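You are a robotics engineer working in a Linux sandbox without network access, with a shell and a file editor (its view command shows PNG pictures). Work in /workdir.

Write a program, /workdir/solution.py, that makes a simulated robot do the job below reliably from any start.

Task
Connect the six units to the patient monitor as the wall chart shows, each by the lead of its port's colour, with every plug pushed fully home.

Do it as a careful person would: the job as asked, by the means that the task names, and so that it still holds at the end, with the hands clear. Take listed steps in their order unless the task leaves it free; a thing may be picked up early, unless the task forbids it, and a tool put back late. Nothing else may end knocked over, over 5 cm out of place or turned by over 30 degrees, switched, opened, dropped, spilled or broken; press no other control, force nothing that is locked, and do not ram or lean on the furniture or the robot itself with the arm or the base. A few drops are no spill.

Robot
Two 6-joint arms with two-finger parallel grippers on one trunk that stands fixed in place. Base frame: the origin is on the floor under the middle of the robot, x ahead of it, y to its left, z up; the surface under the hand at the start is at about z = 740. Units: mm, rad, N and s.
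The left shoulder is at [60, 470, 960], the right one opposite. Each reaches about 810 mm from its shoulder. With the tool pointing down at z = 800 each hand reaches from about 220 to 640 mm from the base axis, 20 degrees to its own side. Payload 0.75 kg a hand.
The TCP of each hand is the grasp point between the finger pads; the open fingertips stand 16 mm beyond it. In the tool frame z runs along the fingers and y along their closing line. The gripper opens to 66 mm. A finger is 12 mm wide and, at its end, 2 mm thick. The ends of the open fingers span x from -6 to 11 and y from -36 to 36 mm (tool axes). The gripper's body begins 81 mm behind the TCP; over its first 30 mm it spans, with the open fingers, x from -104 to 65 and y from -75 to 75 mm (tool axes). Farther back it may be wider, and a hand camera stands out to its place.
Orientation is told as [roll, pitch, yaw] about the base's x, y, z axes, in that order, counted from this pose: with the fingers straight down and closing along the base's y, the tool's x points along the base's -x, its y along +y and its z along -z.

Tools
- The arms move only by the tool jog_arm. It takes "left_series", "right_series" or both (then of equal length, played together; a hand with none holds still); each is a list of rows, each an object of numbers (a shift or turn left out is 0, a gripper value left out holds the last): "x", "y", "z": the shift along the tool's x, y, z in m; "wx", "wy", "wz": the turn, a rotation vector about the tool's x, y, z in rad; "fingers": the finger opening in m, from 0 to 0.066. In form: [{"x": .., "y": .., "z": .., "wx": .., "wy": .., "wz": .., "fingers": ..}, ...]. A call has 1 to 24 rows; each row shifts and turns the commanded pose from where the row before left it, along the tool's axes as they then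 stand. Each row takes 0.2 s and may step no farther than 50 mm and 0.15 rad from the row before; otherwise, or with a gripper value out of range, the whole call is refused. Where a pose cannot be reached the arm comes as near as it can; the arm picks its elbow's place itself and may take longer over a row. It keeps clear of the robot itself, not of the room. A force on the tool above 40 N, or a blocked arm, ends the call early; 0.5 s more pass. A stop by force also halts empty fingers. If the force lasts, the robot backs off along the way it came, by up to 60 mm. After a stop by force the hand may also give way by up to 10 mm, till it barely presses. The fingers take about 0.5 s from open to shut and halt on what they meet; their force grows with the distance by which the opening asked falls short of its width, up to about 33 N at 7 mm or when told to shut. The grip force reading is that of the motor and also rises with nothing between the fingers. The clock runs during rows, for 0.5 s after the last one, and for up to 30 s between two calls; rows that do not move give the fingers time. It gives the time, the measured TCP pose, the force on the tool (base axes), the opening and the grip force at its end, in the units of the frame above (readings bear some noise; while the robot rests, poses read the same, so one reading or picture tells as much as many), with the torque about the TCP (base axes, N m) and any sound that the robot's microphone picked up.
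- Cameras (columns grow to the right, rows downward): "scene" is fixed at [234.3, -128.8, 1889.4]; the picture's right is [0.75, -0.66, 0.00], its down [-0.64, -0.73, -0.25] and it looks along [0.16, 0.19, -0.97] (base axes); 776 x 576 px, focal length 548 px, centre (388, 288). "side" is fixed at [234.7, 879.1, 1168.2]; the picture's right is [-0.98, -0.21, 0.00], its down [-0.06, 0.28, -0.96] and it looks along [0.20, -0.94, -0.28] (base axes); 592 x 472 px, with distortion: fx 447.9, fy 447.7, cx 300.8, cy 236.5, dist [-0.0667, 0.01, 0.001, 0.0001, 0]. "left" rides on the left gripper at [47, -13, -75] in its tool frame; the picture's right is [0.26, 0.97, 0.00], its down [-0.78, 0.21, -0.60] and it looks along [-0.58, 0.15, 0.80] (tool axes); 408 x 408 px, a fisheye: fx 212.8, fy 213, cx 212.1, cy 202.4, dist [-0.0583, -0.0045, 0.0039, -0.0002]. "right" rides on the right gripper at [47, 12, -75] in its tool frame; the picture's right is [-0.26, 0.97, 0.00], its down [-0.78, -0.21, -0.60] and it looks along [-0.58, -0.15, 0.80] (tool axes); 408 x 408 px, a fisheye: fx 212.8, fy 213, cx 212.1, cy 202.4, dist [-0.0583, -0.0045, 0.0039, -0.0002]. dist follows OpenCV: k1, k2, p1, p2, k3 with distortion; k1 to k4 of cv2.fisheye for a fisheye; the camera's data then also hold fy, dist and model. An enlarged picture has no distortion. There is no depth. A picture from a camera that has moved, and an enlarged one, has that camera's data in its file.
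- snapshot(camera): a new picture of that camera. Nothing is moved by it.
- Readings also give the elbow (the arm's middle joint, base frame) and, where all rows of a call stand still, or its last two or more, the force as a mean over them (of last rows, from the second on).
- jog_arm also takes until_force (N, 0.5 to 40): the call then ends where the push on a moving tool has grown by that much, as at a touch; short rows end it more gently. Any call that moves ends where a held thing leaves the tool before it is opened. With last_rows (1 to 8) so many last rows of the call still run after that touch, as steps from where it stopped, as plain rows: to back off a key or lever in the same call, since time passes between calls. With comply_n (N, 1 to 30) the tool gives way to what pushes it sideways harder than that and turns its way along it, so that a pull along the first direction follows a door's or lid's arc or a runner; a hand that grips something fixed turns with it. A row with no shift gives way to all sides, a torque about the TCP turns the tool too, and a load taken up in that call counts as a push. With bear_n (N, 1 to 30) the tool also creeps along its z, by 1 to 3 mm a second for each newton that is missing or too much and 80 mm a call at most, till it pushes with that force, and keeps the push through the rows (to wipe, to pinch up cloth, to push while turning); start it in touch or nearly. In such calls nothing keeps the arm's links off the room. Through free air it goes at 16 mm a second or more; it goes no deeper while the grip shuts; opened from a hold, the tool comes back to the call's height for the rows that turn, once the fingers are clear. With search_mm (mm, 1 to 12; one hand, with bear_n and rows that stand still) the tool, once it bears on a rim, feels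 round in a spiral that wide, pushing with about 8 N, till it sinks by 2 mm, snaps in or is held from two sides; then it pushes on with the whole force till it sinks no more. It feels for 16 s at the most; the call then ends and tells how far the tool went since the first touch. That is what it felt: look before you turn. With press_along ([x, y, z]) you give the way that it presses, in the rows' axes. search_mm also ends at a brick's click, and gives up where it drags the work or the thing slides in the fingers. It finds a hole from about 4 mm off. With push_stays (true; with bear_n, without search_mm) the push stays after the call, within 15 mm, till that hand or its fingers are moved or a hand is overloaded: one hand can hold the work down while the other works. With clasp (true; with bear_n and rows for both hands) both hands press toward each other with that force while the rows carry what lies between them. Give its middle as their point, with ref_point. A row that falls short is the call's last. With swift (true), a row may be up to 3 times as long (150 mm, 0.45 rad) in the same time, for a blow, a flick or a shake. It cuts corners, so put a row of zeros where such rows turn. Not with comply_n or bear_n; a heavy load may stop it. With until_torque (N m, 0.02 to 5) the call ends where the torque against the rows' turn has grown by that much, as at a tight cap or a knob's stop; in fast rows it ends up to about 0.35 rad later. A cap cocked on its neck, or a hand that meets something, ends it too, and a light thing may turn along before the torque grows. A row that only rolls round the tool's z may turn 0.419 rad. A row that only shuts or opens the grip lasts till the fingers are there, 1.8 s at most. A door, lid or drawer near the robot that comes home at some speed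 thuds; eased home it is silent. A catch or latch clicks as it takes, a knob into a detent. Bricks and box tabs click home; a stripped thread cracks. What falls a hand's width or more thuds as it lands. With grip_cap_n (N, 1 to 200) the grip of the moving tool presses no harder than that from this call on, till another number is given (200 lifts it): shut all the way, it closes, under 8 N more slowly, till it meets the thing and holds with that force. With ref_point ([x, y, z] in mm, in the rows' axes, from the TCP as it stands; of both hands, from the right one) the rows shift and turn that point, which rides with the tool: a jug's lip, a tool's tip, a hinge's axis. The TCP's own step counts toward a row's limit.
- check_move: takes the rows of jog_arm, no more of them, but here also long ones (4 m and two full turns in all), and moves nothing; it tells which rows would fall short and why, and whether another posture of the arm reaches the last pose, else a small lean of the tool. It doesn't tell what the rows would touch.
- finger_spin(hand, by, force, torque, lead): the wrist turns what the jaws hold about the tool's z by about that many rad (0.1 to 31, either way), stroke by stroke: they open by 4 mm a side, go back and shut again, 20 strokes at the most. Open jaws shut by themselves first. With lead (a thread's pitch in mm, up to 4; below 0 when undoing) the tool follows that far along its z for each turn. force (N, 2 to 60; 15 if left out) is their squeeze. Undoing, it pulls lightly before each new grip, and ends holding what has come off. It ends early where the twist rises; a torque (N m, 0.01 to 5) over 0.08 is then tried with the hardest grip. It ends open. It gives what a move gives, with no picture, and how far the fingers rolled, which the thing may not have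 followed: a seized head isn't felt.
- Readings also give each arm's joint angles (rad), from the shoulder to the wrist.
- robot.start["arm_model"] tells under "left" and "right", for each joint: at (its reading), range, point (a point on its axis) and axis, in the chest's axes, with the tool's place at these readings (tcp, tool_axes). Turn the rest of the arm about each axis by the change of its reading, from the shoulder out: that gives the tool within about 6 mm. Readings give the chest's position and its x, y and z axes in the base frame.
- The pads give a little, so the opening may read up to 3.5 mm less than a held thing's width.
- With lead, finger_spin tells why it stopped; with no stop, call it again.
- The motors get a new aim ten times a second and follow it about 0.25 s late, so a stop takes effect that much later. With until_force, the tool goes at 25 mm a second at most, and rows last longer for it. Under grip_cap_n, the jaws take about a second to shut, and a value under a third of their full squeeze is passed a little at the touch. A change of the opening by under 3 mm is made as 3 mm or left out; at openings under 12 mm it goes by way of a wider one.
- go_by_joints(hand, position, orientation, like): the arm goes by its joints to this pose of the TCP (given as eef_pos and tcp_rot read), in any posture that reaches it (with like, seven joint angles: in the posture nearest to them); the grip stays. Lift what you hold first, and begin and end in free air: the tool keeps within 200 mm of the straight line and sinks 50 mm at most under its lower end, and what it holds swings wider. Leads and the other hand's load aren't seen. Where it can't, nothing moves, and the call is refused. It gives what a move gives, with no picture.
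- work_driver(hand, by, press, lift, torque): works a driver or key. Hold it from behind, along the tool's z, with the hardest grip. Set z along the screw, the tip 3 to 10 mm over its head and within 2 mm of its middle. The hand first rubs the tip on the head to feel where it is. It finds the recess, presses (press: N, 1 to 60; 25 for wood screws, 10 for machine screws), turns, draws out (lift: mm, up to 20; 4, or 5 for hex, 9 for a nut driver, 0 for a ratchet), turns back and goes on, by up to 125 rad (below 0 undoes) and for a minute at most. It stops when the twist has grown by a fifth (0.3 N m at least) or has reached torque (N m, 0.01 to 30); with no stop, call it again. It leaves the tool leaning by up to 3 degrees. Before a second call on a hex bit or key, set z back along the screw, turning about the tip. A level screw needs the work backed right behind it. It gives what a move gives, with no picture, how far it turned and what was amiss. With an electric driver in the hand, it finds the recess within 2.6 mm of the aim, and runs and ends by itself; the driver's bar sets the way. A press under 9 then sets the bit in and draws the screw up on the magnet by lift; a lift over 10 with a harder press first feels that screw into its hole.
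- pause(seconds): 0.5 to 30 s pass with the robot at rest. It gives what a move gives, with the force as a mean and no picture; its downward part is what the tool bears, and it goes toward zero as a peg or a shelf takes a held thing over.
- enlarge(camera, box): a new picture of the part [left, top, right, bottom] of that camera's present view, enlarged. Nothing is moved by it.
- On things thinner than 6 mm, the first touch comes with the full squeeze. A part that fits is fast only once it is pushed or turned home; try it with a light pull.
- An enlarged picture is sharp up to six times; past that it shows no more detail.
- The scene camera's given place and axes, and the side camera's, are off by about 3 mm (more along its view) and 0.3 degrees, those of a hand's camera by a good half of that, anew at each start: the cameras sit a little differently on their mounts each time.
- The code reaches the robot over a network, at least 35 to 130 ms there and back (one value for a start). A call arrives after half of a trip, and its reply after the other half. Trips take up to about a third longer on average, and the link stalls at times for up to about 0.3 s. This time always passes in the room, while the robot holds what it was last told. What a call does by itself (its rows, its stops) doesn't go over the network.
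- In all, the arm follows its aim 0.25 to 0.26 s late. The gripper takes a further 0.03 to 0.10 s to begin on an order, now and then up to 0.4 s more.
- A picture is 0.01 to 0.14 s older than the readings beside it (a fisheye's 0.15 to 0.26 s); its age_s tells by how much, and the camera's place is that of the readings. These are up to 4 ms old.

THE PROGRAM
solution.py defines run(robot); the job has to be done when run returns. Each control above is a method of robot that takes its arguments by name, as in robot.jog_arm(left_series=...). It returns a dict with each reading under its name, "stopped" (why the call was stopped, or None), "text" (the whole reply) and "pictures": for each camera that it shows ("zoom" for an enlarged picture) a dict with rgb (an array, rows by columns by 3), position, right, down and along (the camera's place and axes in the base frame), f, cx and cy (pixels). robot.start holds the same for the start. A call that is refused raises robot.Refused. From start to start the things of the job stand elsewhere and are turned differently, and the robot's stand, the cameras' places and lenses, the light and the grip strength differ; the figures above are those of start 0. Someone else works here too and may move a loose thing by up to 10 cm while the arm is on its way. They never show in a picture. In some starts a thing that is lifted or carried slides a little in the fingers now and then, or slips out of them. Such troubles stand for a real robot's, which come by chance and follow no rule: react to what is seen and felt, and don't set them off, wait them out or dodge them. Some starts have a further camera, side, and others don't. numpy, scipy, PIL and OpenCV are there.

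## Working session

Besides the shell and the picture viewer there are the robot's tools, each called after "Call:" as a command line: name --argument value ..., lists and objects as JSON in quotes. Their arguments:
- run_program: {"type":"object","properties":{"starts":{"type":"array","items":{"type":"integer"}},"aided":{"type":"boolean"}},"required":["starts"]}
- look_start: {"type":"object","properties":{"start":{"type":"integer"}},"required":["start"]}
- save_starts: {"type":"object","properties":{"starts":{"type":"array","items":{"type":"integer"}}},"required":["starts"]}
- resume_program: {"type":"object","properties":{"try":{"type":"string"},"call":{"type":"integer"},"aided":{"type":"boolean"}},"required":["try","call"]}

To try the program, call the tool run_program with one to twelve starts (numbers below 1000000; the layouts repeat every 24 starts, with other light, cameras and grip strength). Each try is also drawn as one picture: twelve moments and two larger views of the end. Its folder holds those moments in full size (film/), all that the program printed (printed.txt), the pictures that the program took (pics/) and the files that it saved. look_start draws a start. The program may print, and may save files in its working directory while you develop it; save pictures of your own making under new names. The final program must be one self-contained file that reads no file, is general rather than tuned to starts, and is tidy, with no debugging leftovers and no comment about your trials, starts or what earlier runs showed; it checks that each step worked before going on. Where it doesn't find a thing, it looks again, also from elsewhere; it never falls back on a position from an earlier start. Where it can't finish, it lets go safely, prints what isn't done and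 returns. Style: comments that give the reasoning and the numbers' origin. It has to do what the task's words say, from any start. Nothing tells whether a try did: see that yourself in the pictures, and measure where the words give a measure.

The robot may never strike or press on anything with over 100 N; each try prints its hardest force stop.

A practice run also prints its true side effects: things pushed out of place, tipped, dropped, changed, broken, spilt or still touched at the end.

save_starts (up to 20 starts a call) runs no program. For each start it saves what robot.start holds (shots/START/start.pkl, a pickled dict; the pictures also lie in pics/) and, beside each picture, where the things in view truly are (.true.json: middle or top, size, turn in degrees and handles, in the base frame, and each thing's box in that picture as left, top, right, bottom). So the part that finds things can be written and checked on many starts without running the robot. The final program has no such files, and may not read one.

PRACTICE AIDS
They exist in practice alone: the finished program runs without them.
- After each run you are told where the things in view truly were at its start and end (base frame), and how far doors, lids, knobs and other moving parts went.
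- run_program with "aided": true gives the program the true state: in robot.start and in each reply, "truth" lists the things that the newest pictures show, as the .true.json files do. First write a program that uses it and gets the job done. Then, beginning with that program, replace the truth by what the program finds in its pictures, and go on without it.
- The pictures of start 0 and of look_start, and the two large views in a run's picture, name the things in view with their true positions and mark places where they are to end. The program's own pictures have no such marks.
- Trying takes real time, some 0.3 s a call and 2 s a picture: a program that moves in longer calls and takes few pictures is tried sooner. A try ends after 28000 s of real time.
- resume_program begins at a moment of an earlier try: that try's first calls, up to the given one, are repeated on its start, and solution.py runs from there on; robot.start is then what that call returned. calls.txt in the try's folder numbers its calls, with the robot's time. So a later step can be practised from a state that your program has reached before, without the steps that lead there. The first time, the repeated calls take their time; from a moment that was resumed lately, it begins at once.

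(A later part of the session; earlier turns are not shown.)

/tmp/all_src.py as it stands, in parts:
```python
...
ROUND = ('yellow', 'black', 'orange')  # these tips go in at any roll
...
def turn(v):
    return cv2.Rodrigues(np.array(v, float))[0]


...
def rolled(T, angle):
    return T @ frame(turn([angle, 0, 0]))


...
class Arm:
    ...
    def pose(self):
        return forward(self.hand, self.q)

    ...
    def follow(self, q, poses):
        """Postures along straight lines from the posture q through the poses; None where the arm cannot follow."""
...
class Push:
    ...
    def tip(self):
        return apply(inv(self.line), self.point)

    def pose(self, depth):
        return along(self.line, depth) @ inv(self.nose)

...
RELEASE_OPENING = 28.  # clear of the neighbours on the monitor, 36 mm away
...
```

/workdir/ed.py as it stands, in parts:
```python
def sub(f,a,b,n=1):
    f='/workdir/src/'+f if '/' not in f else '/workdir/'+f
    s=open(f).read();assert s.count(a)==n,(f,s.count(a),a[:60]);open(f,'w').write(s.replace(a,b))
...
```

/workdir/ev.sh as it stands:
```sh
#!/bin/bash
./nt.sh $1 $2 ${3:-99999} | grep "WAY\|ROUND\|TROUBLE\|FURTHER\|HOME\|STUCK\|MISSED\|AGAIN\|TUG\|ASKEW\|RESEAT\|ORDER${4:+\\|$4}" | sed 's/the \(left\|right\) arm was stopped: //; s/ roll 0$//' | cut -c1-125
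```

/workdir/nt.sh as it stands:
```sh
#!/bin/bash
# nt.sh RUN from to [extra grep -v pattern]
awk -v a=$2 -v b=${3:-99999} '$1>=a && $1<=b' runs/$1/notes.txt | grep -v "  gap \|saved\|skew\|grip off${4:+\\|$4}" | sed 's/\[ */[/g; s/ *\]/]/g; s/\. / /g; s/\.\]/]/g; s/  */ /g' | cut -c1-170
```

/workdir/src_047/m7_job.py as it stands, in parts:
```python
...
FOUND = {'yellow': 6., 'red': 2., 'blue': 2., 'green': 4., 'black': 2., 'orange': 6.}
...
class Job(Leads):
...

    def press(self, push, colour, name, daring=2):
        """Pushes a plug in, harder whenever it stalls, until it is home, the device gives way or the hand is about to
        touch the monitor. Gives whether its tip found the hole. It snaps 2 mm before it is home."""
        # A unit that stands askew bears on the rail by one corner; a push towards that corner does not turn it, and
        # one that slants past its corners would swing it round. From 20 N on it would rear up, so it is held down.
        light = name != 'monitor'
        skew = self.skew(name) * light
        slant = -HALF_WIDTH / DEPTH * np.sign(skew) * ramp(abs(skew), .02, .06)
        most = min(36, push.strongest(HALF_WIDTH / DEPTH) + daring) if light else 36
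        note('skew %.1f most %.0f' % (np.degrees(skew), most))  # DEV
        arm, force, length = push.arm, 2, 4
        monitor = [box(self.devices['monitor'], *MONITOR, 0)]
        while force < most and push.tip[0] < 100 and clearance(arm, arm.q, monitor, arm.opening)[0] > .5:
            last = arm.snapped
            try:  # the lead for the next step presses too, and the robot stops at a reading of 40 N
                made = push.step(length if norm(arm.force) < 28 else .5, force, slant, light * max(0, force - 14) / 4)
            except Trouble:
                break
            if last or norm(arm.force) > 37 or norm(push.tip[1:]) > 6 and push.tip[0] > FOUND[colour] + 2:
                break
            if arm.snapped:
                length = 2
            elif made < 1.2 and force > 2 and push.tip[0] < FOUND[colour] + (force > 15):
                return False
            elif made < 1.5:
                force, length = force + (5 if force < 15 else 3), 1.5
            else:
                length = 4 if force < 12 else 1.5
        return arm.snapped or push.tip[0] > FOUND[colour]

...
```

```bash
cd /workdir; cat > /tmp/e.py <<'E'
from ed import *
sub('m7_job.py','''    def press(self, push, colour, name, daring=2):
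''','''    def twist(self, push, line, side):
        """Rolls a push off its line as far as the arm is free to. A tip that turns in its socket slides in on half the
        force, as the friction then mostly acts against the turn."""
        free = self.free(push.arm, 0, opening=RELEASE_OPENING, leeway=3)
        for push.line in (rolled(line, side * angle) for angle in (.15, .08, 0)):
            path = push.arm.follow(push.arm.q, [push.pose(push.tip[0])])
            if path and free(np.array(path)).all():
                return

    def press(self, push, colour, name, daring=2):
''')
sub('m7_job.py','''        arm, force, length = push.arm, 2, 4
''','''        arm, line, sides, force, length = push.arm, push.line, itertools.cycle((1, -1)), 2, 4
''')
sub('m7_job.py','''            last = arm.snapped
''','''            last = arm.snapped
            if colour in ROUND and force > 10 and push.tip[0] > FOUND[colour] + 3 and not last:
                self.twist(push, line, next(sides))
''')
E
python3 /tmp/e.py 2>&1 || PYTHONPATH=/workdir:$PYTHONPATH python3 /tmp/e.py; ./ev.sh 047_start222 0 330; ./ev.sh 047_start198 0 200; ./ev.sh 046_start150 0 200; cat mo.py | head -30
```

```text
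72 ROUND green off [358 -373 747 -3 1 -114] right [20 1 0 6] [268 -369 -74]
111 ROUND orange aloft [443 155 747 -2 1 -81] left [0 0 20 6] [345 136 88]
236 ORDER ('orange', 'blue', 'yellow', 'black', 'green', 'red')
243 WAY orange monitor [351 151 751 16 12 77] left [45 0 0 1] 
275 HOME orange monitor [30.8 0.3 0.6]
283 WAY orange orange [305 -37 747 -3 -1 -97] right [25 0 0 1] 
286 WAY orange orange [305 -38 750 15 -3 -97] right [25 0 0 1] 
319 STUCK orange orange [25.7 6.2 0.2]
75 ROUND green off [357 -373 748 -4 1 -115] right [20 1 0 6] [267 -369 -75]
106 ROUND orange aloft [444 155 747 -2 2 -81] left [0 0 20 6] [346 135 87]
73 ROUND green off [398 -393 747 -4 0 -115] right [20 0 0 6] [279 -373 -75]
102 ROUND orange aloft [399 144 746 -2 1 -81] left [20 0 0 6] [336 -105 -92]
200 ORDER ('orange', 'yellow', 'green', 'black', 'blue', 'red')
"""mo.py k "RUN:(from,to)" ...: mosaic plan (bench frame) of all hand pictures between calls"""
from rec import *
def mosaic(R,a,b,k=1.3,ys=(540,-540),xs=(60,-320)):
    B=R.at(b);F=B.floor()
    y,x=np.meshgrid(np.arange(ys[0],ys[1],-1/k),np.arange(xs[0],xs[1],-1/k));P=apply(F,np.stack([x,y,-3+0*x],-1))
    out=np.zeros(P.shape);best=np.zeros(P.shape[:2])
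    for n in range(a,b+1):
        m,kw,r=R.log[n]
        if m not in('snapshot','enlarge'): continue
        v=R.view(n);uv=v.project(P)
        du=np.gradient(uv,axis=0);dv=np.gradient(uv,axis=1);res=np.abs(du[...,0]*dv[...,1]-du[...,1]*dv[...,0])
        res*=v.inside(uv)*~v.behind_fingers(uv)
        use=res>best;out[use]=v.sample(uv,v.rgb)[use];best[use]=res[use]
    im=(255*np.clip(out[:,:,::-1]/np.percentile(out,97),0,1)**.8).astype(np.uint8)
    cv2.putText(im,'%s %d-%d'%(R.dir[-12:],a,b),(4,14),0,.5,(0,0,0),3);cv2.putText(im,'%s %d-%d'%(R.dir[-12:],a,b),(4,14),0,.5,(0,255,255),1);return im
def first(R):
    s=[i for i,(n,k,r) in enumerate(R.log) if n=='snapshot'];e=s[4]
    while R.log[e+1][0]=='enlarge': e+=1
    return s[0],e
if __name__=='__main__':
    ims=[];k=float(sys.argv[1]);cols=int(sys.argv[2])
    for a in sys.argv[3:]:
        run,cs=a.split(':');R=Rec(run)
        for c in eval(cs) if cs else [first(R)]:
            ims.append(mosaic(R,c[0],c[1],k,*([(c[2]+250,c[2]-250)] if len(c)>2 else [])))
    mont(ims,cols,'v/a.png')
```

```bash
cd /workdir; export OMP_NUM_THREADS=1; python3 mo.py 1.3 1 047_start222: "047_start222:[(200,236)]" 046_start150: "046_start150:[(170,200)]"
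```

```text
/workdir/mo.py:14: RuntimeWarning: invalid value encountered in divide
  im=(255*np.clip(out[:,:,::-1]/np.percentile(out,97),0,1)**.8).astype(np.uint8)
/workdir/mo.py:14: RuntimeWarning: invalid value encountered in cast
  im=(255*np.clip(out[:,:,::-1]/np.percentile(out,97),0,1)**.8).astype(np.uint8)
```

View /workdir/v/a.png

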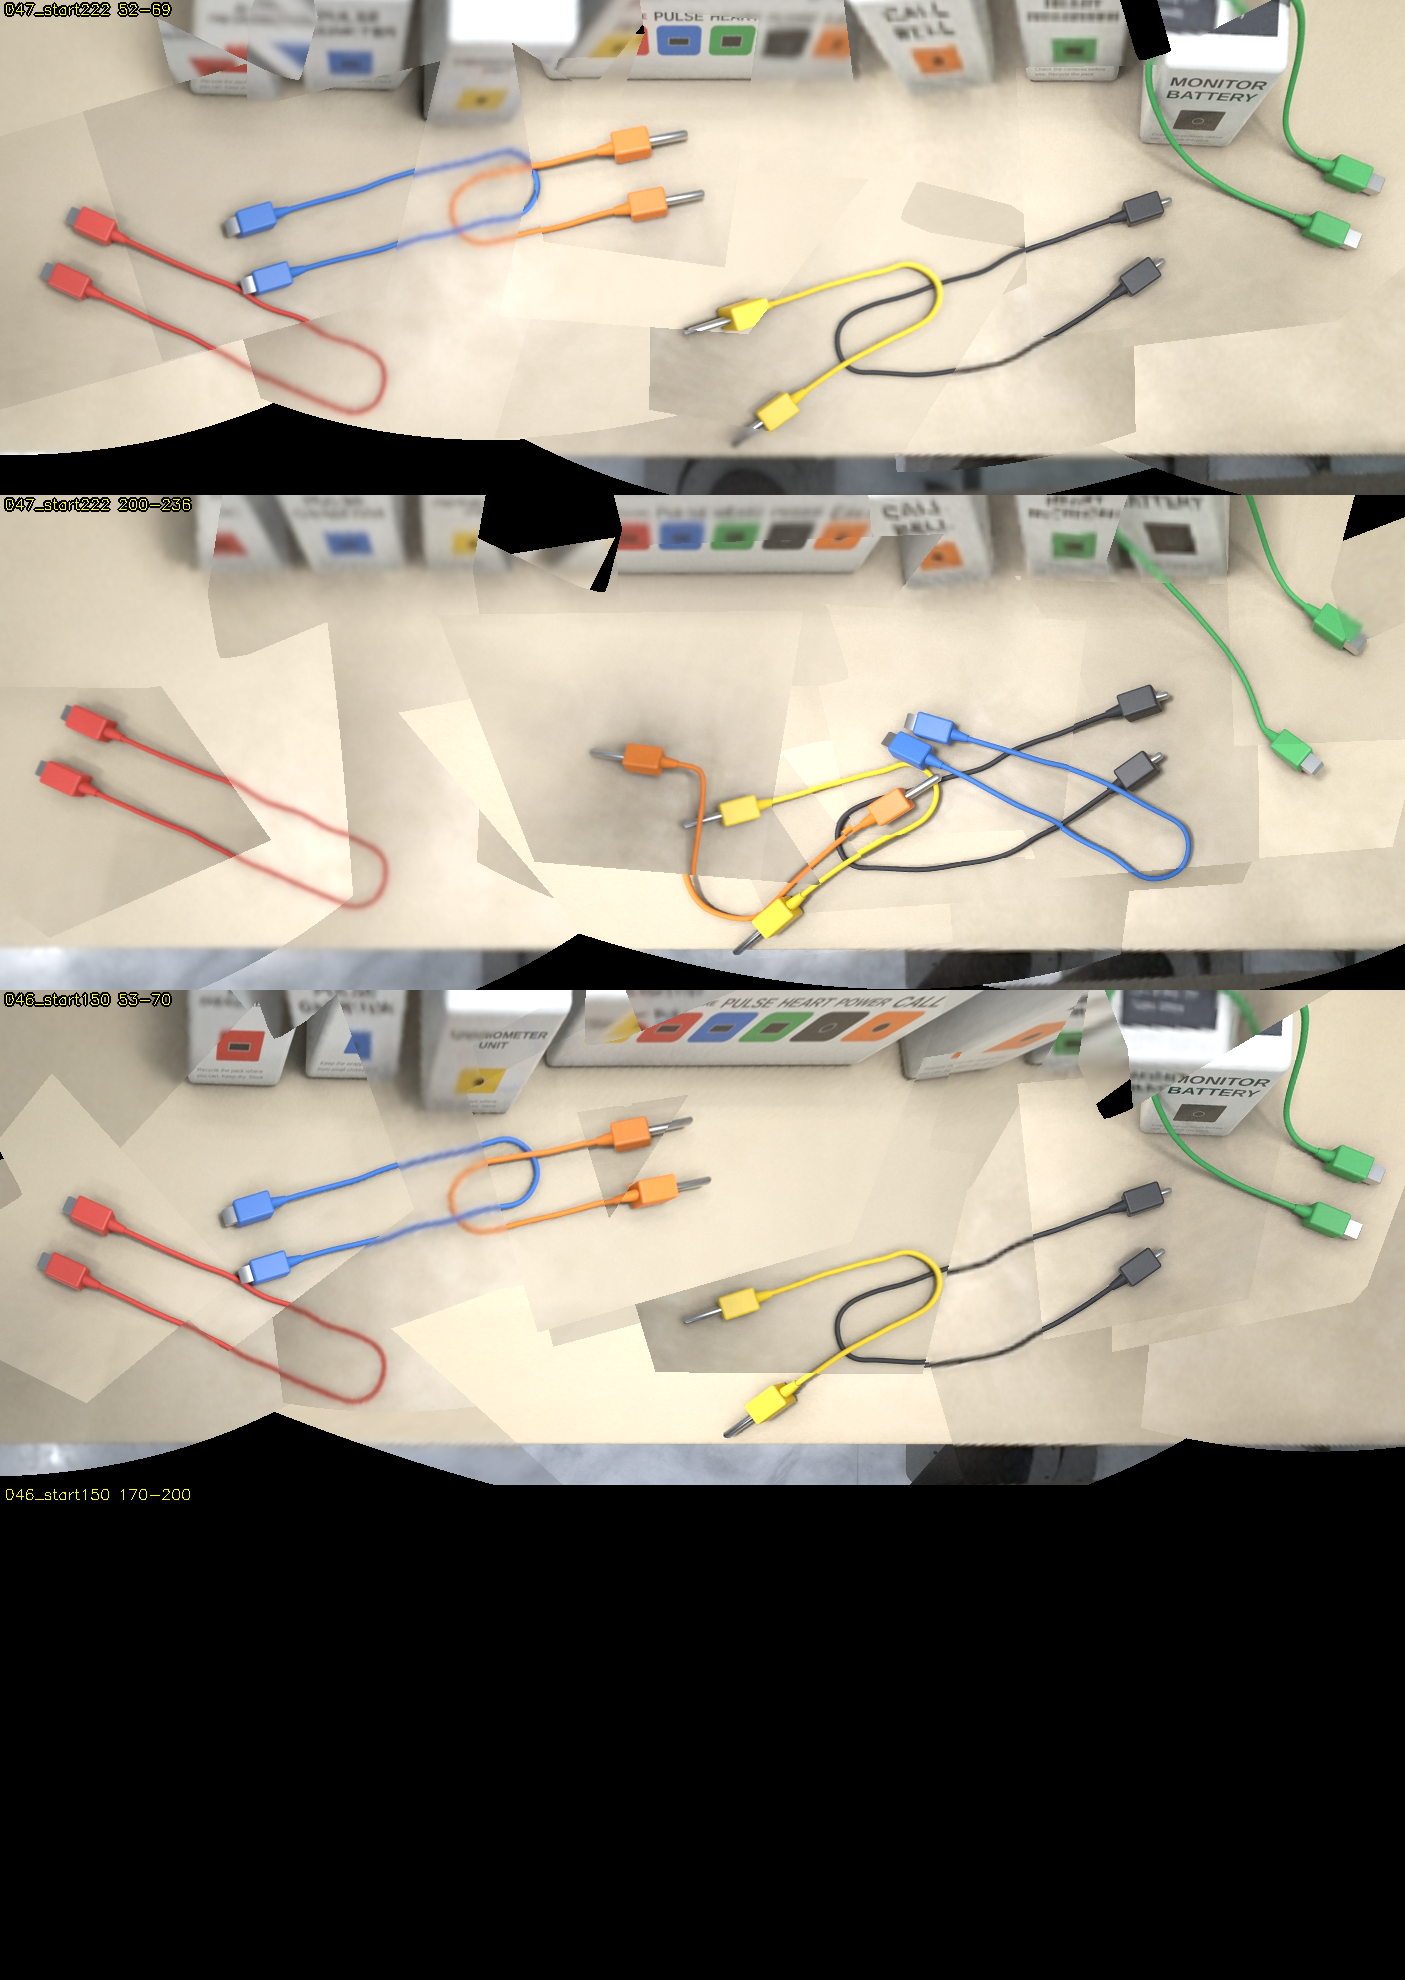

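```bash
cd /workdir; cat > t70.py <<'E'
import glob,re
rows=[]
for f in sorted(glob.glob('runs/0[34]*/notes.txt')):
    cur=None
    for l in open(f):
        w=l.split()
        if len(w)<2: continue
        if w[1] in('WAY','ROUND'):
            b=re.findall(r'\[([^\]]*)\]',l)
            try: p=[float(x) for x in b[0].split()];g=[float(x) for x in b[1].split()]
            except: cur=None;continue
            cur=[f[5:-10],w[0],w[2],p[3],g,[]] if len(g)==4 and 14<abs(g[2])<80 else None
            if cur: rows.append(cur)
        elif cur and w[1]=='near': cur[5].append('r'+re.findall(r'\[([^\]]*)\]',l)[1].split()[3])
        elif cur and w[1]=='shut': cur[5].append('S'+w[2])
        elif cur and w[1]=='in': cur[5].append('h%s/%s'%(re.findall(r'\[([^\]]*)\]',l)[0].split()[3],w[-1]))
        elif cur and w[1] in('HOME','STUCK','MISSED','TROUBLE'): cur[5].append(w[1]);cur=None
for r in sorted(rows,key=lambda r:abs(r[4][2])):
    if any(x[0]=='S' for x in r[5]): print(r[0][:3],r[0][9:],r[1],r[2],int(r[3]),[int(x) for x in r[4]],*r[5][:7])
E
python3 t70.py
```

```text
041 74 798 black -15 [20, 0, 15, 6] r-20.7 S16.9 h0.4/16.9 h-0./16.9 HOME
047 201 1144 blue 45 [20, 0, -15, 6] r42.3 S16.8 h0.3/16.8 S17.0 h1./17.0 TROUBLE
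039 41 339 yellow 16 [45, 0, -16, 1] r15.1 S16.9 h-14.5/16.9 h-0.3/16.9 HOME
043 129 506 blue 17 [45, 0, -17, 1] r16.4 S19.5 h-3.7/19.2 h-0.3/19.1 MISSED
033 1 516 black -2 [0, 0, 20, 2] r-0.3 S17.0 h22.6/16.8 TROUBLE
033 8 103 orange -2 [30, 1, 20, 2] r0.6 S17.2 h23./17.1 TROUBLE
036 5 621 green -6 [30, 0, 20, 2] r-0.2 S20.0 S19.9 S16.9 h1.7/16.9 h0.1/16.9 HOME
036 8 112 orange -2 [0, 0, 20, 2] r0.1 S16.9 S17.1 h-0.2/16.9 h-0./16.9 STUCK
036 8 250 yellow 1 [0, 0, 20, 2] r0.2 S17.6 S16.9 h0.4/16.9 h-0.4/16.9 HOME
039 26 365 yellow -1 [0, 0, -20, 4] r-0.5 S19.1 h-0.3/16.8 h0.1/16.8 HOME
039 26 546 red 1 [0, 0, 20, 4] r-1.8 S17.4 h0.1/16.8 HOME
039 30 279 yellow 1 [0, 0, 20, 4] r-0.2 S18.5 h-0.8/16.6 HOME
039 30 512 blue 0 [30, 0, 20, 4] r-0.2 S17.0 h-0./16.6 HOME
039 31 537 green 1 [30, 0, -20, 4] r0.2 S17.3 h1.5/16.8 TROUBLE
039 41 400 blue -1 [0, 1, -20, 4] r0.8 S17.2
040 57 355 blue -5 [30, 0, -20, 6] r-0.4 S18.5 h0.5/16.8 h-0.3/16.8 HOME
040 59 203 yellow -3 [0, 0, 20, 6] r0.1 S19.2 h-0.3/16.8 h-0.4/16.8 HOME
040 64 180 orange 2 [30, 0, 20, 6] r-0.2 S16.8 h0.3/16.8 h-0.1/16.8 HOME
040 69 149 orange -2 [0, 0, 20, 6] r0.6 S19.1 h-0.6/16.8 S16.8 h0.4/16.8 h-0./16.8 HOME
041 74 352 yellow 3 [0, 0, -20, 6] r2.7 S16.9 h-1./16.9 S17.2 S16.9 h2.1/16.9 h0.2/16.9
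041 74 567 red 0 [0, 0, 20, 6] r-0.4 S16.9 h-0.8/16.9 h0.3/16.9 HOME
041 75 757 red 0 [30, 0, -20, 6] r-0.1 S17.2 h-0.1/16.8 h-0.3/16.8 HOME
041 76 499 blue 1 [0, 0, -20, 6] r-0.5 S18.6 h-0.1/16.8 h-0.4/16.8 HOME
041 78 733 green 2 [0, 0, -20, 6] r11.2 S16.9 h-0.3/16.9 S16.9 h-0.1/16.9 h0.4/16.8 HOME
041 81 812 red 1 [30, 0, 20, 6] r-0. S18.3 h0.1/16.8 h0.1/16.8 HOME
041 85 185 orange -3 [0, 0, 20, 6] r-0.3 S19.2 h0.2/16.8 h-0.1/16.8 HOME
041 95 960 red 1 [30, 0, -20, 6] r-0.3 S17.7 h0.1/16.9 h-0.1/16.9 HOME
042 102 304 yellow 0 [0, 0, 20, 6] r-0.2 S17.8 h-0.1/16.8 h-0.1/16.8 HOME
042 107 193 yellow -1 [0, 0, 20, 6] r-0.1 S16.9 h-0.1/16.8 h-0.5/16.9 HOME
042 110 393 blue 2 [0, 0, -20, 6] r-0.1 S17.0 h0.1/16.7 h-0.3/16.7 MISSED
042 112 182 orange -2 [30, 0, 20, 6] r-0.1 S17.3 h0./16.9 h-0./16.9 HOME
042 97 355 black 1 [30, 0, 20, 6] r-0.6 S16.8 h0.2/16.8 h0.2/16.8 HOME
043 122 669 red 0 [0, 0, 20, 6] r-0.8 S16.9 h-0.7/16.9 h-0.2/16.9 HOME
043 133 170 orange -4 [0, 0, 20, 6] r0.3 S17.3 h0.1/16.9 h-0.1/16.9 HOME
043 134 377 blue 2 [0, 0, -20, 6] r-0. S19.3 h-0./16.8 h0.1/16.8 STUCK
043 137 683 blue -1 [0, 0, -20, 6] r0.3 S18.7 h0.1/16.8 h-0.1/16.8 HOME
043 139 858 blue 4 [30, 0, -20, 6] r0.1 S18.9 h-0.4/16.9 h0./16.8 HOME
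043 141 146 orange -2 [0, 0, 20, 6] r0.5 S18.3 h0.1/16.9 h0.3/16.9 HOME
043 141 326 yellow -1 [0, 0, 20, 6] r0.1 S18.7 h-0.2/16.9 h-0.2/16.9 HOME
045 6 79 orange -2 [0, 1, 20, 6] r0.2 S17.2
045 9 82 orange -1 [30, 0, 20, 6] r-0.2 S17.2
046 146 597 red 0 [0, 0, 20, 6] r0.2 S16.9 h-0.2/16.9 h-0.2/16.9 HOME
046 158 386 blue 1 [0, 0, -20, 6] r0. S16.9 h-0.4/16.7 S16.9 h0.2/16.7 h-0.4/16.7 STUCK
046 170 520 red -3 [0, 0, 20, 6] r-0.2 S19.5 h-0.3/16.8 h-0.2/16.8 HOME
047 191 777 black 0 [0, 0, -20, 6] r-0.2 S19.4 h0.7/16.9 TROUBLE
047 194 571 red -2 [0, 0, 20, 6] r-0.6 S19.4 h-0./16.9 h0.1/16.9 HOME
047 198 106 orange -2 [0, 0, 20, 6] r-0.1 S17.1
047 205 218 orange -3 [0, 0, 20, 6] r0.4 S16.8 h0.4/16.8 S16.8 h0.5/16.8 HOME
047 206 381 blue 2 [0, 0, -20, 6] r0. S17.0 h-0./16.8 S17.0 h0./17.0 h0.2/16.9 HOME
047 209 385 yellow -1 [30, 0, 20, 6] r-0.2 S17.3 h-0.4/17.0 h0.3/17.0 HOME
047 222 111 orange -2 [0, 0, 20, 6] r-0.1 S16.8
042 116 314 yellow -21 [45, 0, 21, 1] r-20.6 S20.4 h21.8/16.8 h-0.4/16.8 HOME
046 157 969 green -53 [20, 0, 23, 6] r-56.7 S17.1 h-0./16.8 h0.1/16.8 HOME
046 157 938 green -56 [20, 0, 26, 6] r-56.9 S21.0 TROUBLE
047 205 426 green -64 [45, 0, 26, 1] r-64.4 S17.2 h28.2/17.0 h0.2/17.0 HOME
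039 41 645 blue -57 [45, 0, 27, 1] r-55. S0.0 TROUBLE
036 0 165 orange -1 [30, 0, 28, 2] r-0.1 S0.0 TROUBLE
036 1 468 black -2 [30, 0, 28, 2] r-0.2 S16.8 TROUBLE
036 1 492 black -2 [30, 0, 28, 2] r-0. S17.0 TROUBLE
036 10 457 red 0 [30, 0, -28, 2] r-0.1 S19.2
036 2 331 yellow 0 [30, 0, 28, 2] r-0.2 S17.9 S17.0 h1.3/17.0 h-0.9/17.0 h-0.1/17.0 STUCK
036 4 156 orange -2 [0, 0, 28, 2] r0.5 S17.4 S16.9 h-0.3/16.9 HOME
039 41 708 red 1 [30, 0, 28, 4] r-0.5 S3.4 TROUBLE
040 60 605 black -1 [30, 0, 28, 6] r0.2 S17.1 h0.3/16.8 h0.2/16.8 HOME
040 62 385 blue 3 [0, 0, -28, 6] r-0.1 S17.8 h-0.1/16.8 h-0.3/16.8 HOME
040 65 379 yellow 28 [30, 0, -28, 6] r21.7 S17.2 TROUBLE
040 65 474 yellow -1 [0, 0, -28, 6] r0.4 S20.0 h0.5/17.0 h-0.4/17.0 HOME
040 71 182 orange 1 [0, 0, 28, 6] r0.2 S17.5 h-0./16.8 h0.1/16.8 HOME
041 78 388 yellow 0 [0, 1, -28, 6] r-0.5 S19.8 TROUBLE
041 89 572 blue 1 [0, 0, -28, 6] r0.4 S17.4
041 95 188 orange 0 [0, 0, 28, 6] r0. S20.0 h0.7/16.9 h0.1/16.9 HOME
042 107 466 red 1 [0, 0, 28, 6] r-0.8 S16.9 h-0.5/16.8 h-0.4/16.9 HOME
042 110 698 green 1 [30, 0, -28, 6] r0.3 S16.7 h0.4/17.0 TROUBLE
042 117 146 orange -4 [30, 0, 28, 6] r0.1 S19.6 h-0.1/16.9 h0./16.8 HOME
043 137 446 yellow 1 [30, 0, -28, 6] r0.4 S17.0 h-0./16.8 h0.1/16.8 HOME
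043 137 501 blue 1 [0, 0, -28, 6] r0.2 S0.0 TROUBLE
043 137 525 blue 1 [0, 0, -28, 6] r0.2 S19.1
043 142 494 green -1 [30, 0, 28, 6] r0.1 S17.2 h0.1/16.8 h-0.2/16.8 HOME
043 143 183 orange 0 [0, 0, 28, 6] r0.2 S0.0 TROUBLE
043 143 256 orange 1 [0, 0, 28, 6] r-0.1 S0.0 TROUBLE
044 70 77 orange -2 [0, 0, 28, 6] r0.6 S19.6 h12.2/17.6
044 9 83 orange -1 [0, 0, 28, 6] r0.4 S19.9 h12.8/17.7
046 153 756 red -2 [0, 0, 28, 6] r-0.4 S17.0 h-0.1/16.8 h-0.6/16.8 HOME
046 167 194 orange 1 [0, 0, 28, 6] r0.2 S20.0 h0.1/16.8 h-0.1/16.8 HOME
046 190 448 green -2 [30, 0, 28, 6] r0. S17.2 h-0.2/16.8 h0.2/16.8 HOME
047 191 194 orange 1 [0, 0, 28, 6] r0.1 S17.5 h0.1/16.9 h-0.2/16.9 HOME
047 201 740 red -2 [0, 0, 28, 6] r-0.5 S19.7 h0.2/16.8 h-0.4/16.8 HOME
047 215 193 orange 0 [0, 0, 28, 6] r0.3 S17.8 h0.3/16.9 h0.1/16.9 HOME
047 222 462 blue 3 [0, 0, -28, 6] r1.6 S0.0 TROUBLE
047 222 1276 green -31 [20, 0, 31, 6] r-32.2 S21.0
041 74 870 black 33 [45, 0, -33, 1] r32. S21.1 h-5.7/21.1 h0.5/21.1 STUCK
033 1 591 black 36 [45, 0, -36, 1] r35.8 S21.4 h37.1/21.4 TROUBLE
043 126 347 yellow 36 [45, 0, -36, 1] r35.7 S17.0 h-38.7/17.0 h-0.2/17.0 HOME
039 30 467 blue 39 [45, 0, -39, 1] r37.5 S21.5 S20.7 h-17.5/20.7 h0.6/20.7 STUCK
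046 153 1369 blue 39 [45, 0, -39, 1] r41.7 S21.2 S21.4 TROUBLE
036 0 328 yellow -40 [45, 0, 40, 1] r-38.7 S21.3 S21.3 TROUBLE
041 75 577 blue 72 [45, 0, -42, 6] r71.4 S20.8 TROUBLE
043 122 1070 black -42 [0, 0, 42, 6] r-43.2 S21.3 TROUBLE
041 75 559 blue 75 [20, 0, -45, 6] r72.8 S21.2 TROUBLE
043 122 1012 black -46 [45, 0, 46, 1] r-53.9 S21.1 TROUBLE
046 153 1405 blue 48 [45, 0, -48, 1] r46.7 S20.9 S12.9 TROUBLE
042 106 332 yellow 49 [45, 0, -49, 1] r50. S20.7 S17.0 h20.7/16.6 h0.4/16.6 STUCK
041 89 1009 green 82 [45, 0, -52, 1] r85.3 S13.0 h38./13.0 h-0.1/12.7 TROUBLE
043 122 1118 black -52 [0, 0, 52, 6] r-52.4 S20.8 TROUBLE
047 206 245 yellow -52 [45, 0, 52, 1] r-52.8 S20.6 S13.0 h-2.4/13.0 h0.1/13.0 HOME
041 85 441 green -68 [45, 0, 53, 6] r-67.8 S12.9 h-0.6/12.9 h0./12.9 TROUBLE
041 85 419 green -69 [45, 0, 54, 6] r-68.5 S20.6 TROUBLE
046 153 1298 blue 58 [-25, 0, -58, 6] r55.8 S12.9 h-0.4/12.9
033 8 387 blue 90 [45, 1, -60, 2] r89.5 S12.9 h32.3/13.0 TROUBLE
041 81 480 blue 91 [0, 0, -61, 6] r90.2 S12.9 h0.1/12.9 TROUBLE
041 89 939 green 92 [45, 0, -62, 6] r89.5 S13.0 h0.1/12.7 TROUBLE
039 37 815 green 94 [20, 0, -64, 4] r93.2 S12.9 h-1.8/12.9 TROUBLE
046 157 481 green -62 [30, 1, 70, 6] r-63.9 S12.9
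039 41 588 blue 90 [45, 0, -75, 4] r90.5 S13.0 h0./13.0 TROUBLE
043 129 557 blue 90 [30, 0, -78, 6] r90.2 S12.9
046 157 600 green -63 [30, 0, 78, 6] r-64.6 S13.2
046 167 433 yellow 90 [30, 0, -78, 6] r90.2 S12.8 h0.5/12.8 h-0.7/12.8 HOME
047 209 1136 green 91 [30, 0, -78, 6] r95.1 S13.1
039 33 458 blue 94 [20, 0, -79, 4] r90.2 S12.9 TROUBLE
```

```bash
cd /workdir; ./ev.sh 047_start201 0 1500 | cut -c1-100
```

```text
88 ROUND orange aloft [420 -16 747 -3 0 -64] right [0 0 12 6] [466 -260 -78]
217 ORDER ('orange', 'yellow', 'blue', 'red', 'black', 'green')
223 WAY orange monitor [426 -33 752 91 3 81] right [45 0 -90 1] 
256 HOME orange monitor [31.9 0.6 0.2]
264 WAY orange orange [475 -247 744 99 0 -82] right [35 0 -90 1] 
296 STUCK orange orange [27 2 -1.1]
316 AGAIN ora/ora home
330 WAY yellow monitor [324 19 747 -2 -1 105] right [45 0 0 1] 
368 HOME yellow monitor [31.1 0.6 0.1]
378 ROUND yellow yellow [279 8 748 -3 -1 105] left [0 0 12 6] [300 74 65] pivot
418 HOME yellow yellow [31.8 0.2 -1.3]
426 ROUND blue monitor [375 242 746 93 1 97] left [-25 1 -90 6] [456 -17 17] 
455 ROUND blue monitor [440 17 747 92 1 24] right [-25 1 -90 6] [398 -82 -16] 
495 ROUND blue monitor [399 -81 745 90 7 -29] left [-25 1 -90 6] [376 37 31] 
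525 ROUND blue monitor [384 31 746 93 9 25] right [20 0 -90 6] [354 -128 -55] 
534 ASKEW [388 5 748 0 0 5]
551 ROUND blue monitor [388 10 745 93 7 12] left [-25 1 -90 6] [357 -148 -48] 
581 ROUND blue monitor [356 -157 744 89 -1 -62] right [20 0 -90 6] [451 -16 -2] 
611 ROUND blue monitor [442 -13 751 90 4 -8] left [30 0 -102 6] [347 -154 -48] 
639 ROUND blue monitor [343 -154 751 89 -6 -66] right [20 0 -90 6] [438 -13 -6] 
670 ROUND blue monitor [434 -11 743 88 -4 -8] right [0 1 -90 6] [339 -152 -48] 
675 TROUBLE the right arm cannot follow a line
690 ROUND red monitor [257 217 748 0 0 106] left [0 0 12 6] [287 223 86] pivot
725 HOME red monitor [10.1 -0 -0.2]
740 ROUND red red [213 205 747 -2 -1 104] left [0 0 28 6] [278 187 84] pivot
773 HOME red red [10.8 0.7 -0.4]
783 ROUND black monitor [480 -317 749 -2 -1 -99] right [20 0 0 6] [480 -317 -79] pivot
820 HOME black monitor [12.2 0.3 0.2]
828 WAY black black [428 -250 749 -3 2 -67] right [35 0 0 1] 
854 HOME black black [11.6 0.6 -0.9]
862 WAY green monitor [417 -439 748 1 -1 -82] right [45 0 0 1] 
887 HOME green monitor [14.5 0.4 0.1]
895 WAY green green [373 -383 750 0 1 -85] right [25 0 0 1] 
922 HOME green green [15.8 -0.9 -0.2]
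954 ROUND blue monitor [404 -29 745 93 2 5] right [20 0 -90 6] [374 -188 -35] 
989 ROUND blue monitor [376 -188 744 95 7 -52] right [20 1 -90 6] [410 -364 -72] 
992 ROUND blue monitor [374 -185 756 -84 -3 -53] right [20 1 90 6] [408 -362 -73] 
994 ROUND blue monitor [373 -185 754 96 2 -52] right [20 1 -90 6] [408 -361 -72] 
1027 ROUND blue monitor [404 -366 744 90 0 -83] right [20 0 -90 6] [359 -130 -43] 
1059 ROUND blue monitor [364 -127 744 83 2 -35] right [20 0 -90 6] [399 -304 -55] 
1093 ROUND blue monitor [395 -305 751 73 1 -50] right [20 0 -90 6] [379 -63 50] 
1109 TUG blue [395 -305 751 73 1 -50] [354 -264 748 0 0 160] right [20 0 0 2] [343 -103 748 0 0 160]
1144 ROUND blue monitor [386 -130 748 45 -4 -27] right [20 0 -15 6] [386 -130 -27] pivot
1160 RESEAT
1166 ASKEW [446 -34 748 0 0 12]
1179 TROUBLE something lies under the fingers
1214 WAY blue monitor [463 -22 747 0 2 17] right [45 0 0 1] 
1227 TROUBLE something lies under the fingers
1246 TUG blue [463 -22 747 0 2 17] [420 -34 748 0 0 30] right [20 0 0 2] [310 6 748 0 0 30]
1278 ROUND blue monitor [430 -2 742 90 2 26] left [30 0 -102 6] [335 -142 -54] 
1288 TROUBLE stopped in row 5 (left hand): the force on the tool passed its limit at 40 N (the readi
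1311 TUG blue [430 -2 742 90 2 26] [361 17 748 0 0 20] left [20 0 0 2] [313 -53 748 0 0 20]
1334 TROUBLE the yellow port of the yellow unit was not found
1382 ROUND blue monitor [374 -111 744 94 1 -7] right [20 0 -90 6] [379 -293 -47] 
1412 TROUBLE the yellow port of the yellow unit was not found
1428 TROUBLE the cameras find no place to look from
1452 TROUBLE the cameras find no place to look from
1457 TROUBLE the yellow plug lies out of reach
1471 TROUBLE the cameras find no place to look from
1481 ROUND yellow monitor [502 49 766 3 0 11] left [30 0 -28 6] [463 72 31] pivot
1499 TROUBLE the yellow lead cannot be taken by its cable
```

```bash
cd /workdir; export OMP_NUM_THREADS=1; python3 mo.py 1.0 3 "047_start201:[(52,75,150),(190,217,150),(319,330,150),(420,426,200),(447,455,100),(480,495,50),(517,525,50),(573,581,0),(603,611,50),(1018,1027,-200),(1085,1093,-200),(1200,1214,50)]"
```

```text
(no output)
```

View /workdir/v/a.png

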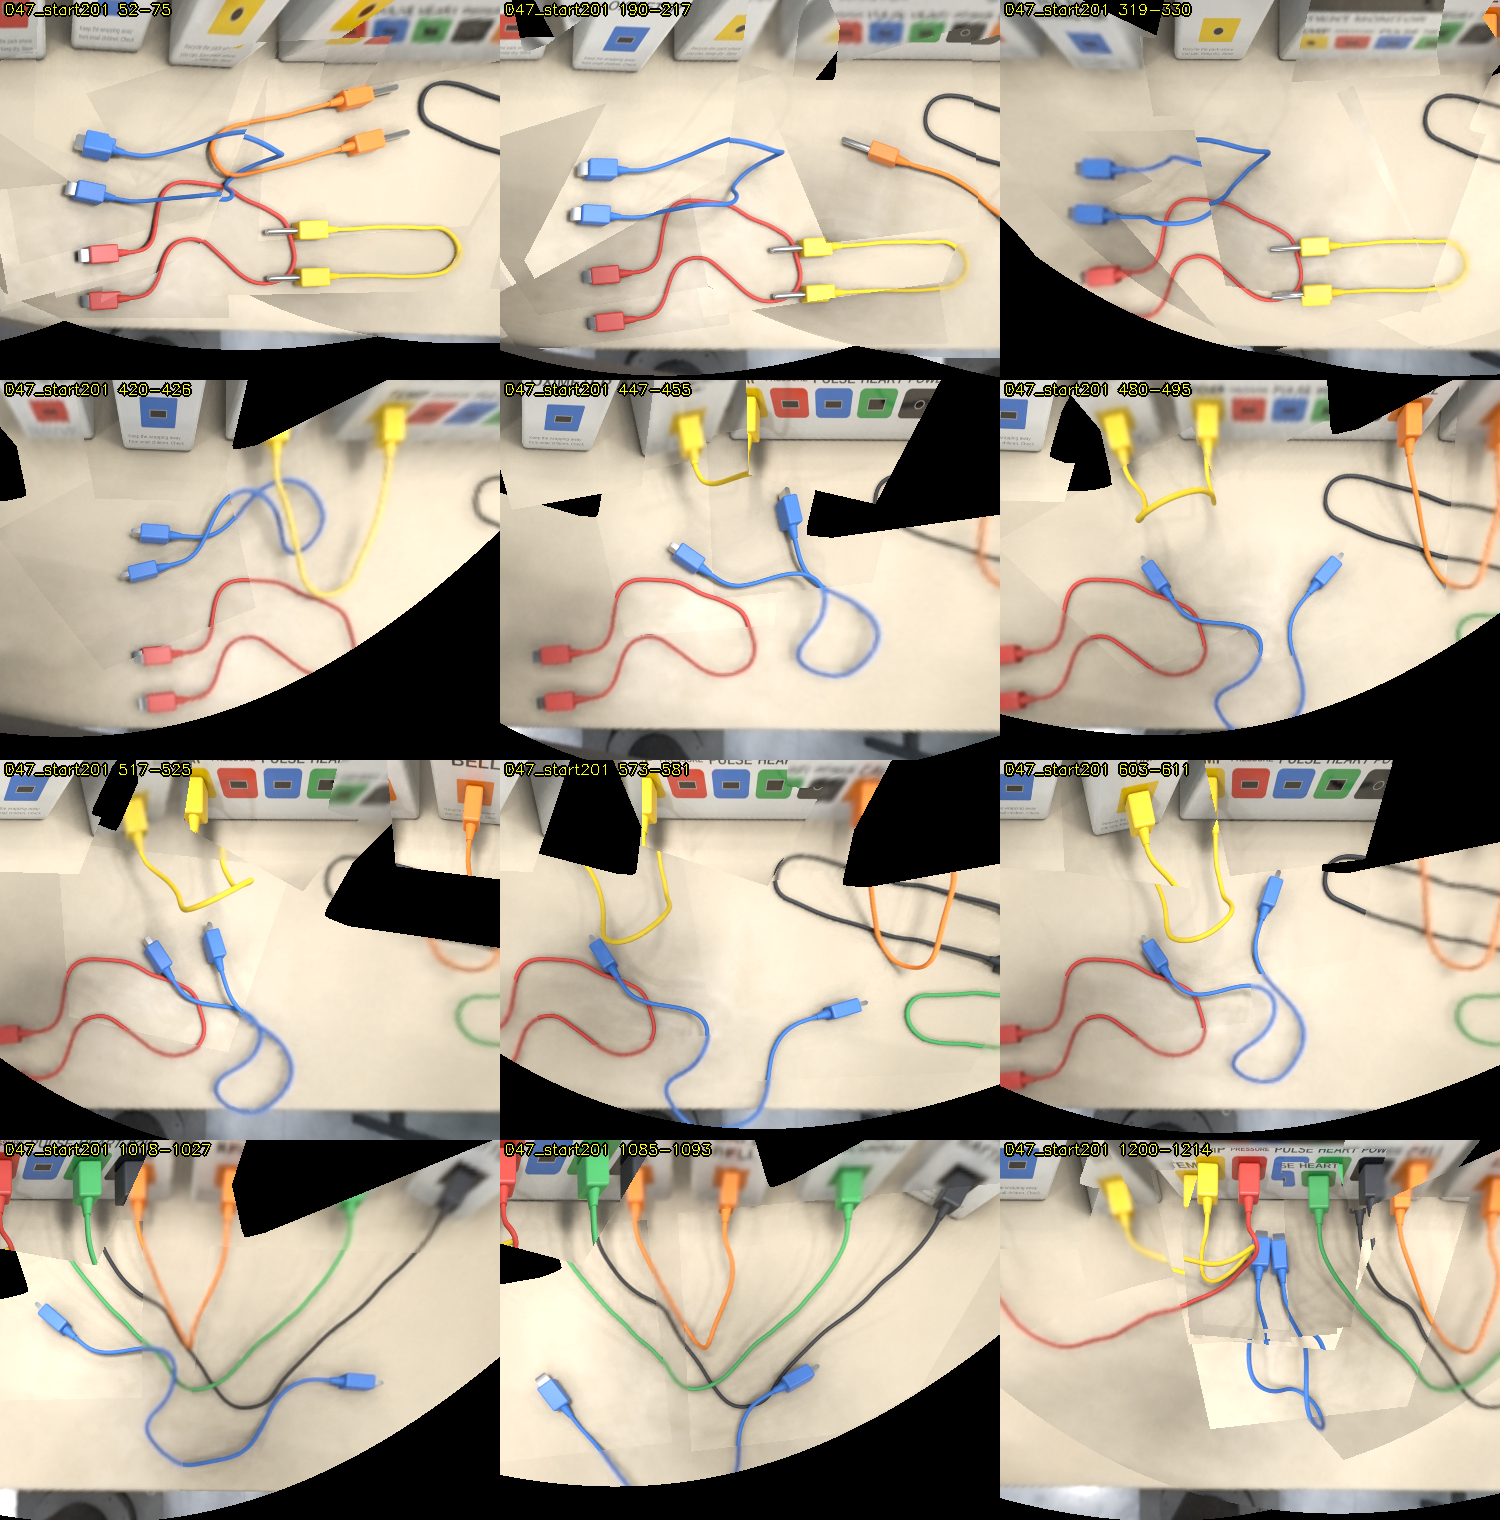

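```bash
cd /workdir; grep -c "cannot follow" runs/04[0-7]*/notes.txt | grep -v ":0"; grep -c "TROUBLE.*stopped: out of reach" runs/04[0-7]*/notes.txt | grep -v ":0"; grep -B3 "cannot follow" runs/047_start222/notes.txt runs/047_start201/notes.txt | sed 's/runs.047_start//; s/notes.txt//; s/  */ /g' | cut -c1-170
```

```text
runs/040_start62/notes.txt:1
runs/042_start97/notes.txt:1
runs/043_start129/notes.txt:1
runs/043_start134/notes.txt:1
runs/043_start142/notes.txt:1
runs/045_start17/notes.txt:1
runs/046_start153/notes.txt:2
runs/046_start157/notes.txt:1
runs/047_start201/notes.txt:1
runs/047_start222/notes.txt:5
runs/040_start59/notes.txt:2
runs/041_start89/notes.txt:1
runs/042_start118/notes.txt:1
runs/043_start129/notes.txt:1
runs/043_start133/notes.txt:1
runs/047_start191/notes.txt:1
runs/047_start198/notes.txt:1
runs/047_start209/notes.txt:1
runs/047_start214/notes.txt:1
runs/047_start222/notes.txt:1
222/-386 standoff 80 0.94 [-0.7 -1.1 1.6 1.6 1.9 -0.2] [352. -60. 750. 7. 3. 61.]
222/-386 beside 0.89
222/-388 near 125 0.99 [-0.1 -0.1 1.4 5.5 0.9 0. ] [352. -60.7 751.6 13. 4.4 60.8]
222/:388 TROUBLE the left arm cannot follow a line
--
222/-415 standoff 73 1.00 [-0.8 -0.6 1.9 3.8 3.8 0.3] [352. -61. 750. 11. 7. 61.]
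222/-415 beside 0.92
222/-417 near 124 0.99 [-0.3 0.1 1.9 1.6 -1.5 -0.2] [351.8 -60.8 751.5 13.1 4.9 60.9]
222/:417 TROUBLE the left arm cannot follow a line
--
222/-769 ROUND black monitor [ 336. -135. 748. -3. -1. -62.] left [30. 0. 12. 6.] [ 335. -165. -82.] pivot
222/-773 standoff 92 0.96 [ 1.7 0.8 -0.7 3.1 6.9 2.8] [ 338. -136. 748. -0. 6. -60.]
222/-773 beside 0.52
222/:773 TROUBLE the left arm cannot follow a line
--
222/-868 standoff 103 0.97 [-1.6 1.6 0.5 -3. -3.7 4.5] [ 342. -107. 749. -2. -4. 157.]
222/-868 beside 0.19
222/-870 near 135 0.97 [-0.3 -0.2 1.5 2.3 -1.4 -0.5] [ 342.4 -107. 750.4 -0.2 -5.6 156.5]
222/:870 TROUBLE the left arm cannot follow a line
--
222/-897 ROUND green monitor [ 341. -105. 748. 4. -1. 155.] left [ 0. 0. 20. 6.] [ 311. -104. -105.] pivot
222/-902 standoff 97 1.00 [-1.3 1.2 1.1 -4.8 -2.8 2.1] [ 342. -107. 749. -1. -4. 157.]
222/-902 beside 0.21
222/:902 TROUBLE the left arm cannot follow a line
--
201/-670 ROUND blue monitor [434. -11. 743. 88. -4. -8.] right [ 0. 1. -90. 6.] [ 339. -152. -48.] 
201/-675 standoff 67 0.93 [-7.2 0.4 -1.5 1.6 0.3 -9.2] [427. -8. 743. 89. 5. -8.]
201/-675 beside 0.08
201/:675 TROUBLE the right arm cannot follow a line
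```

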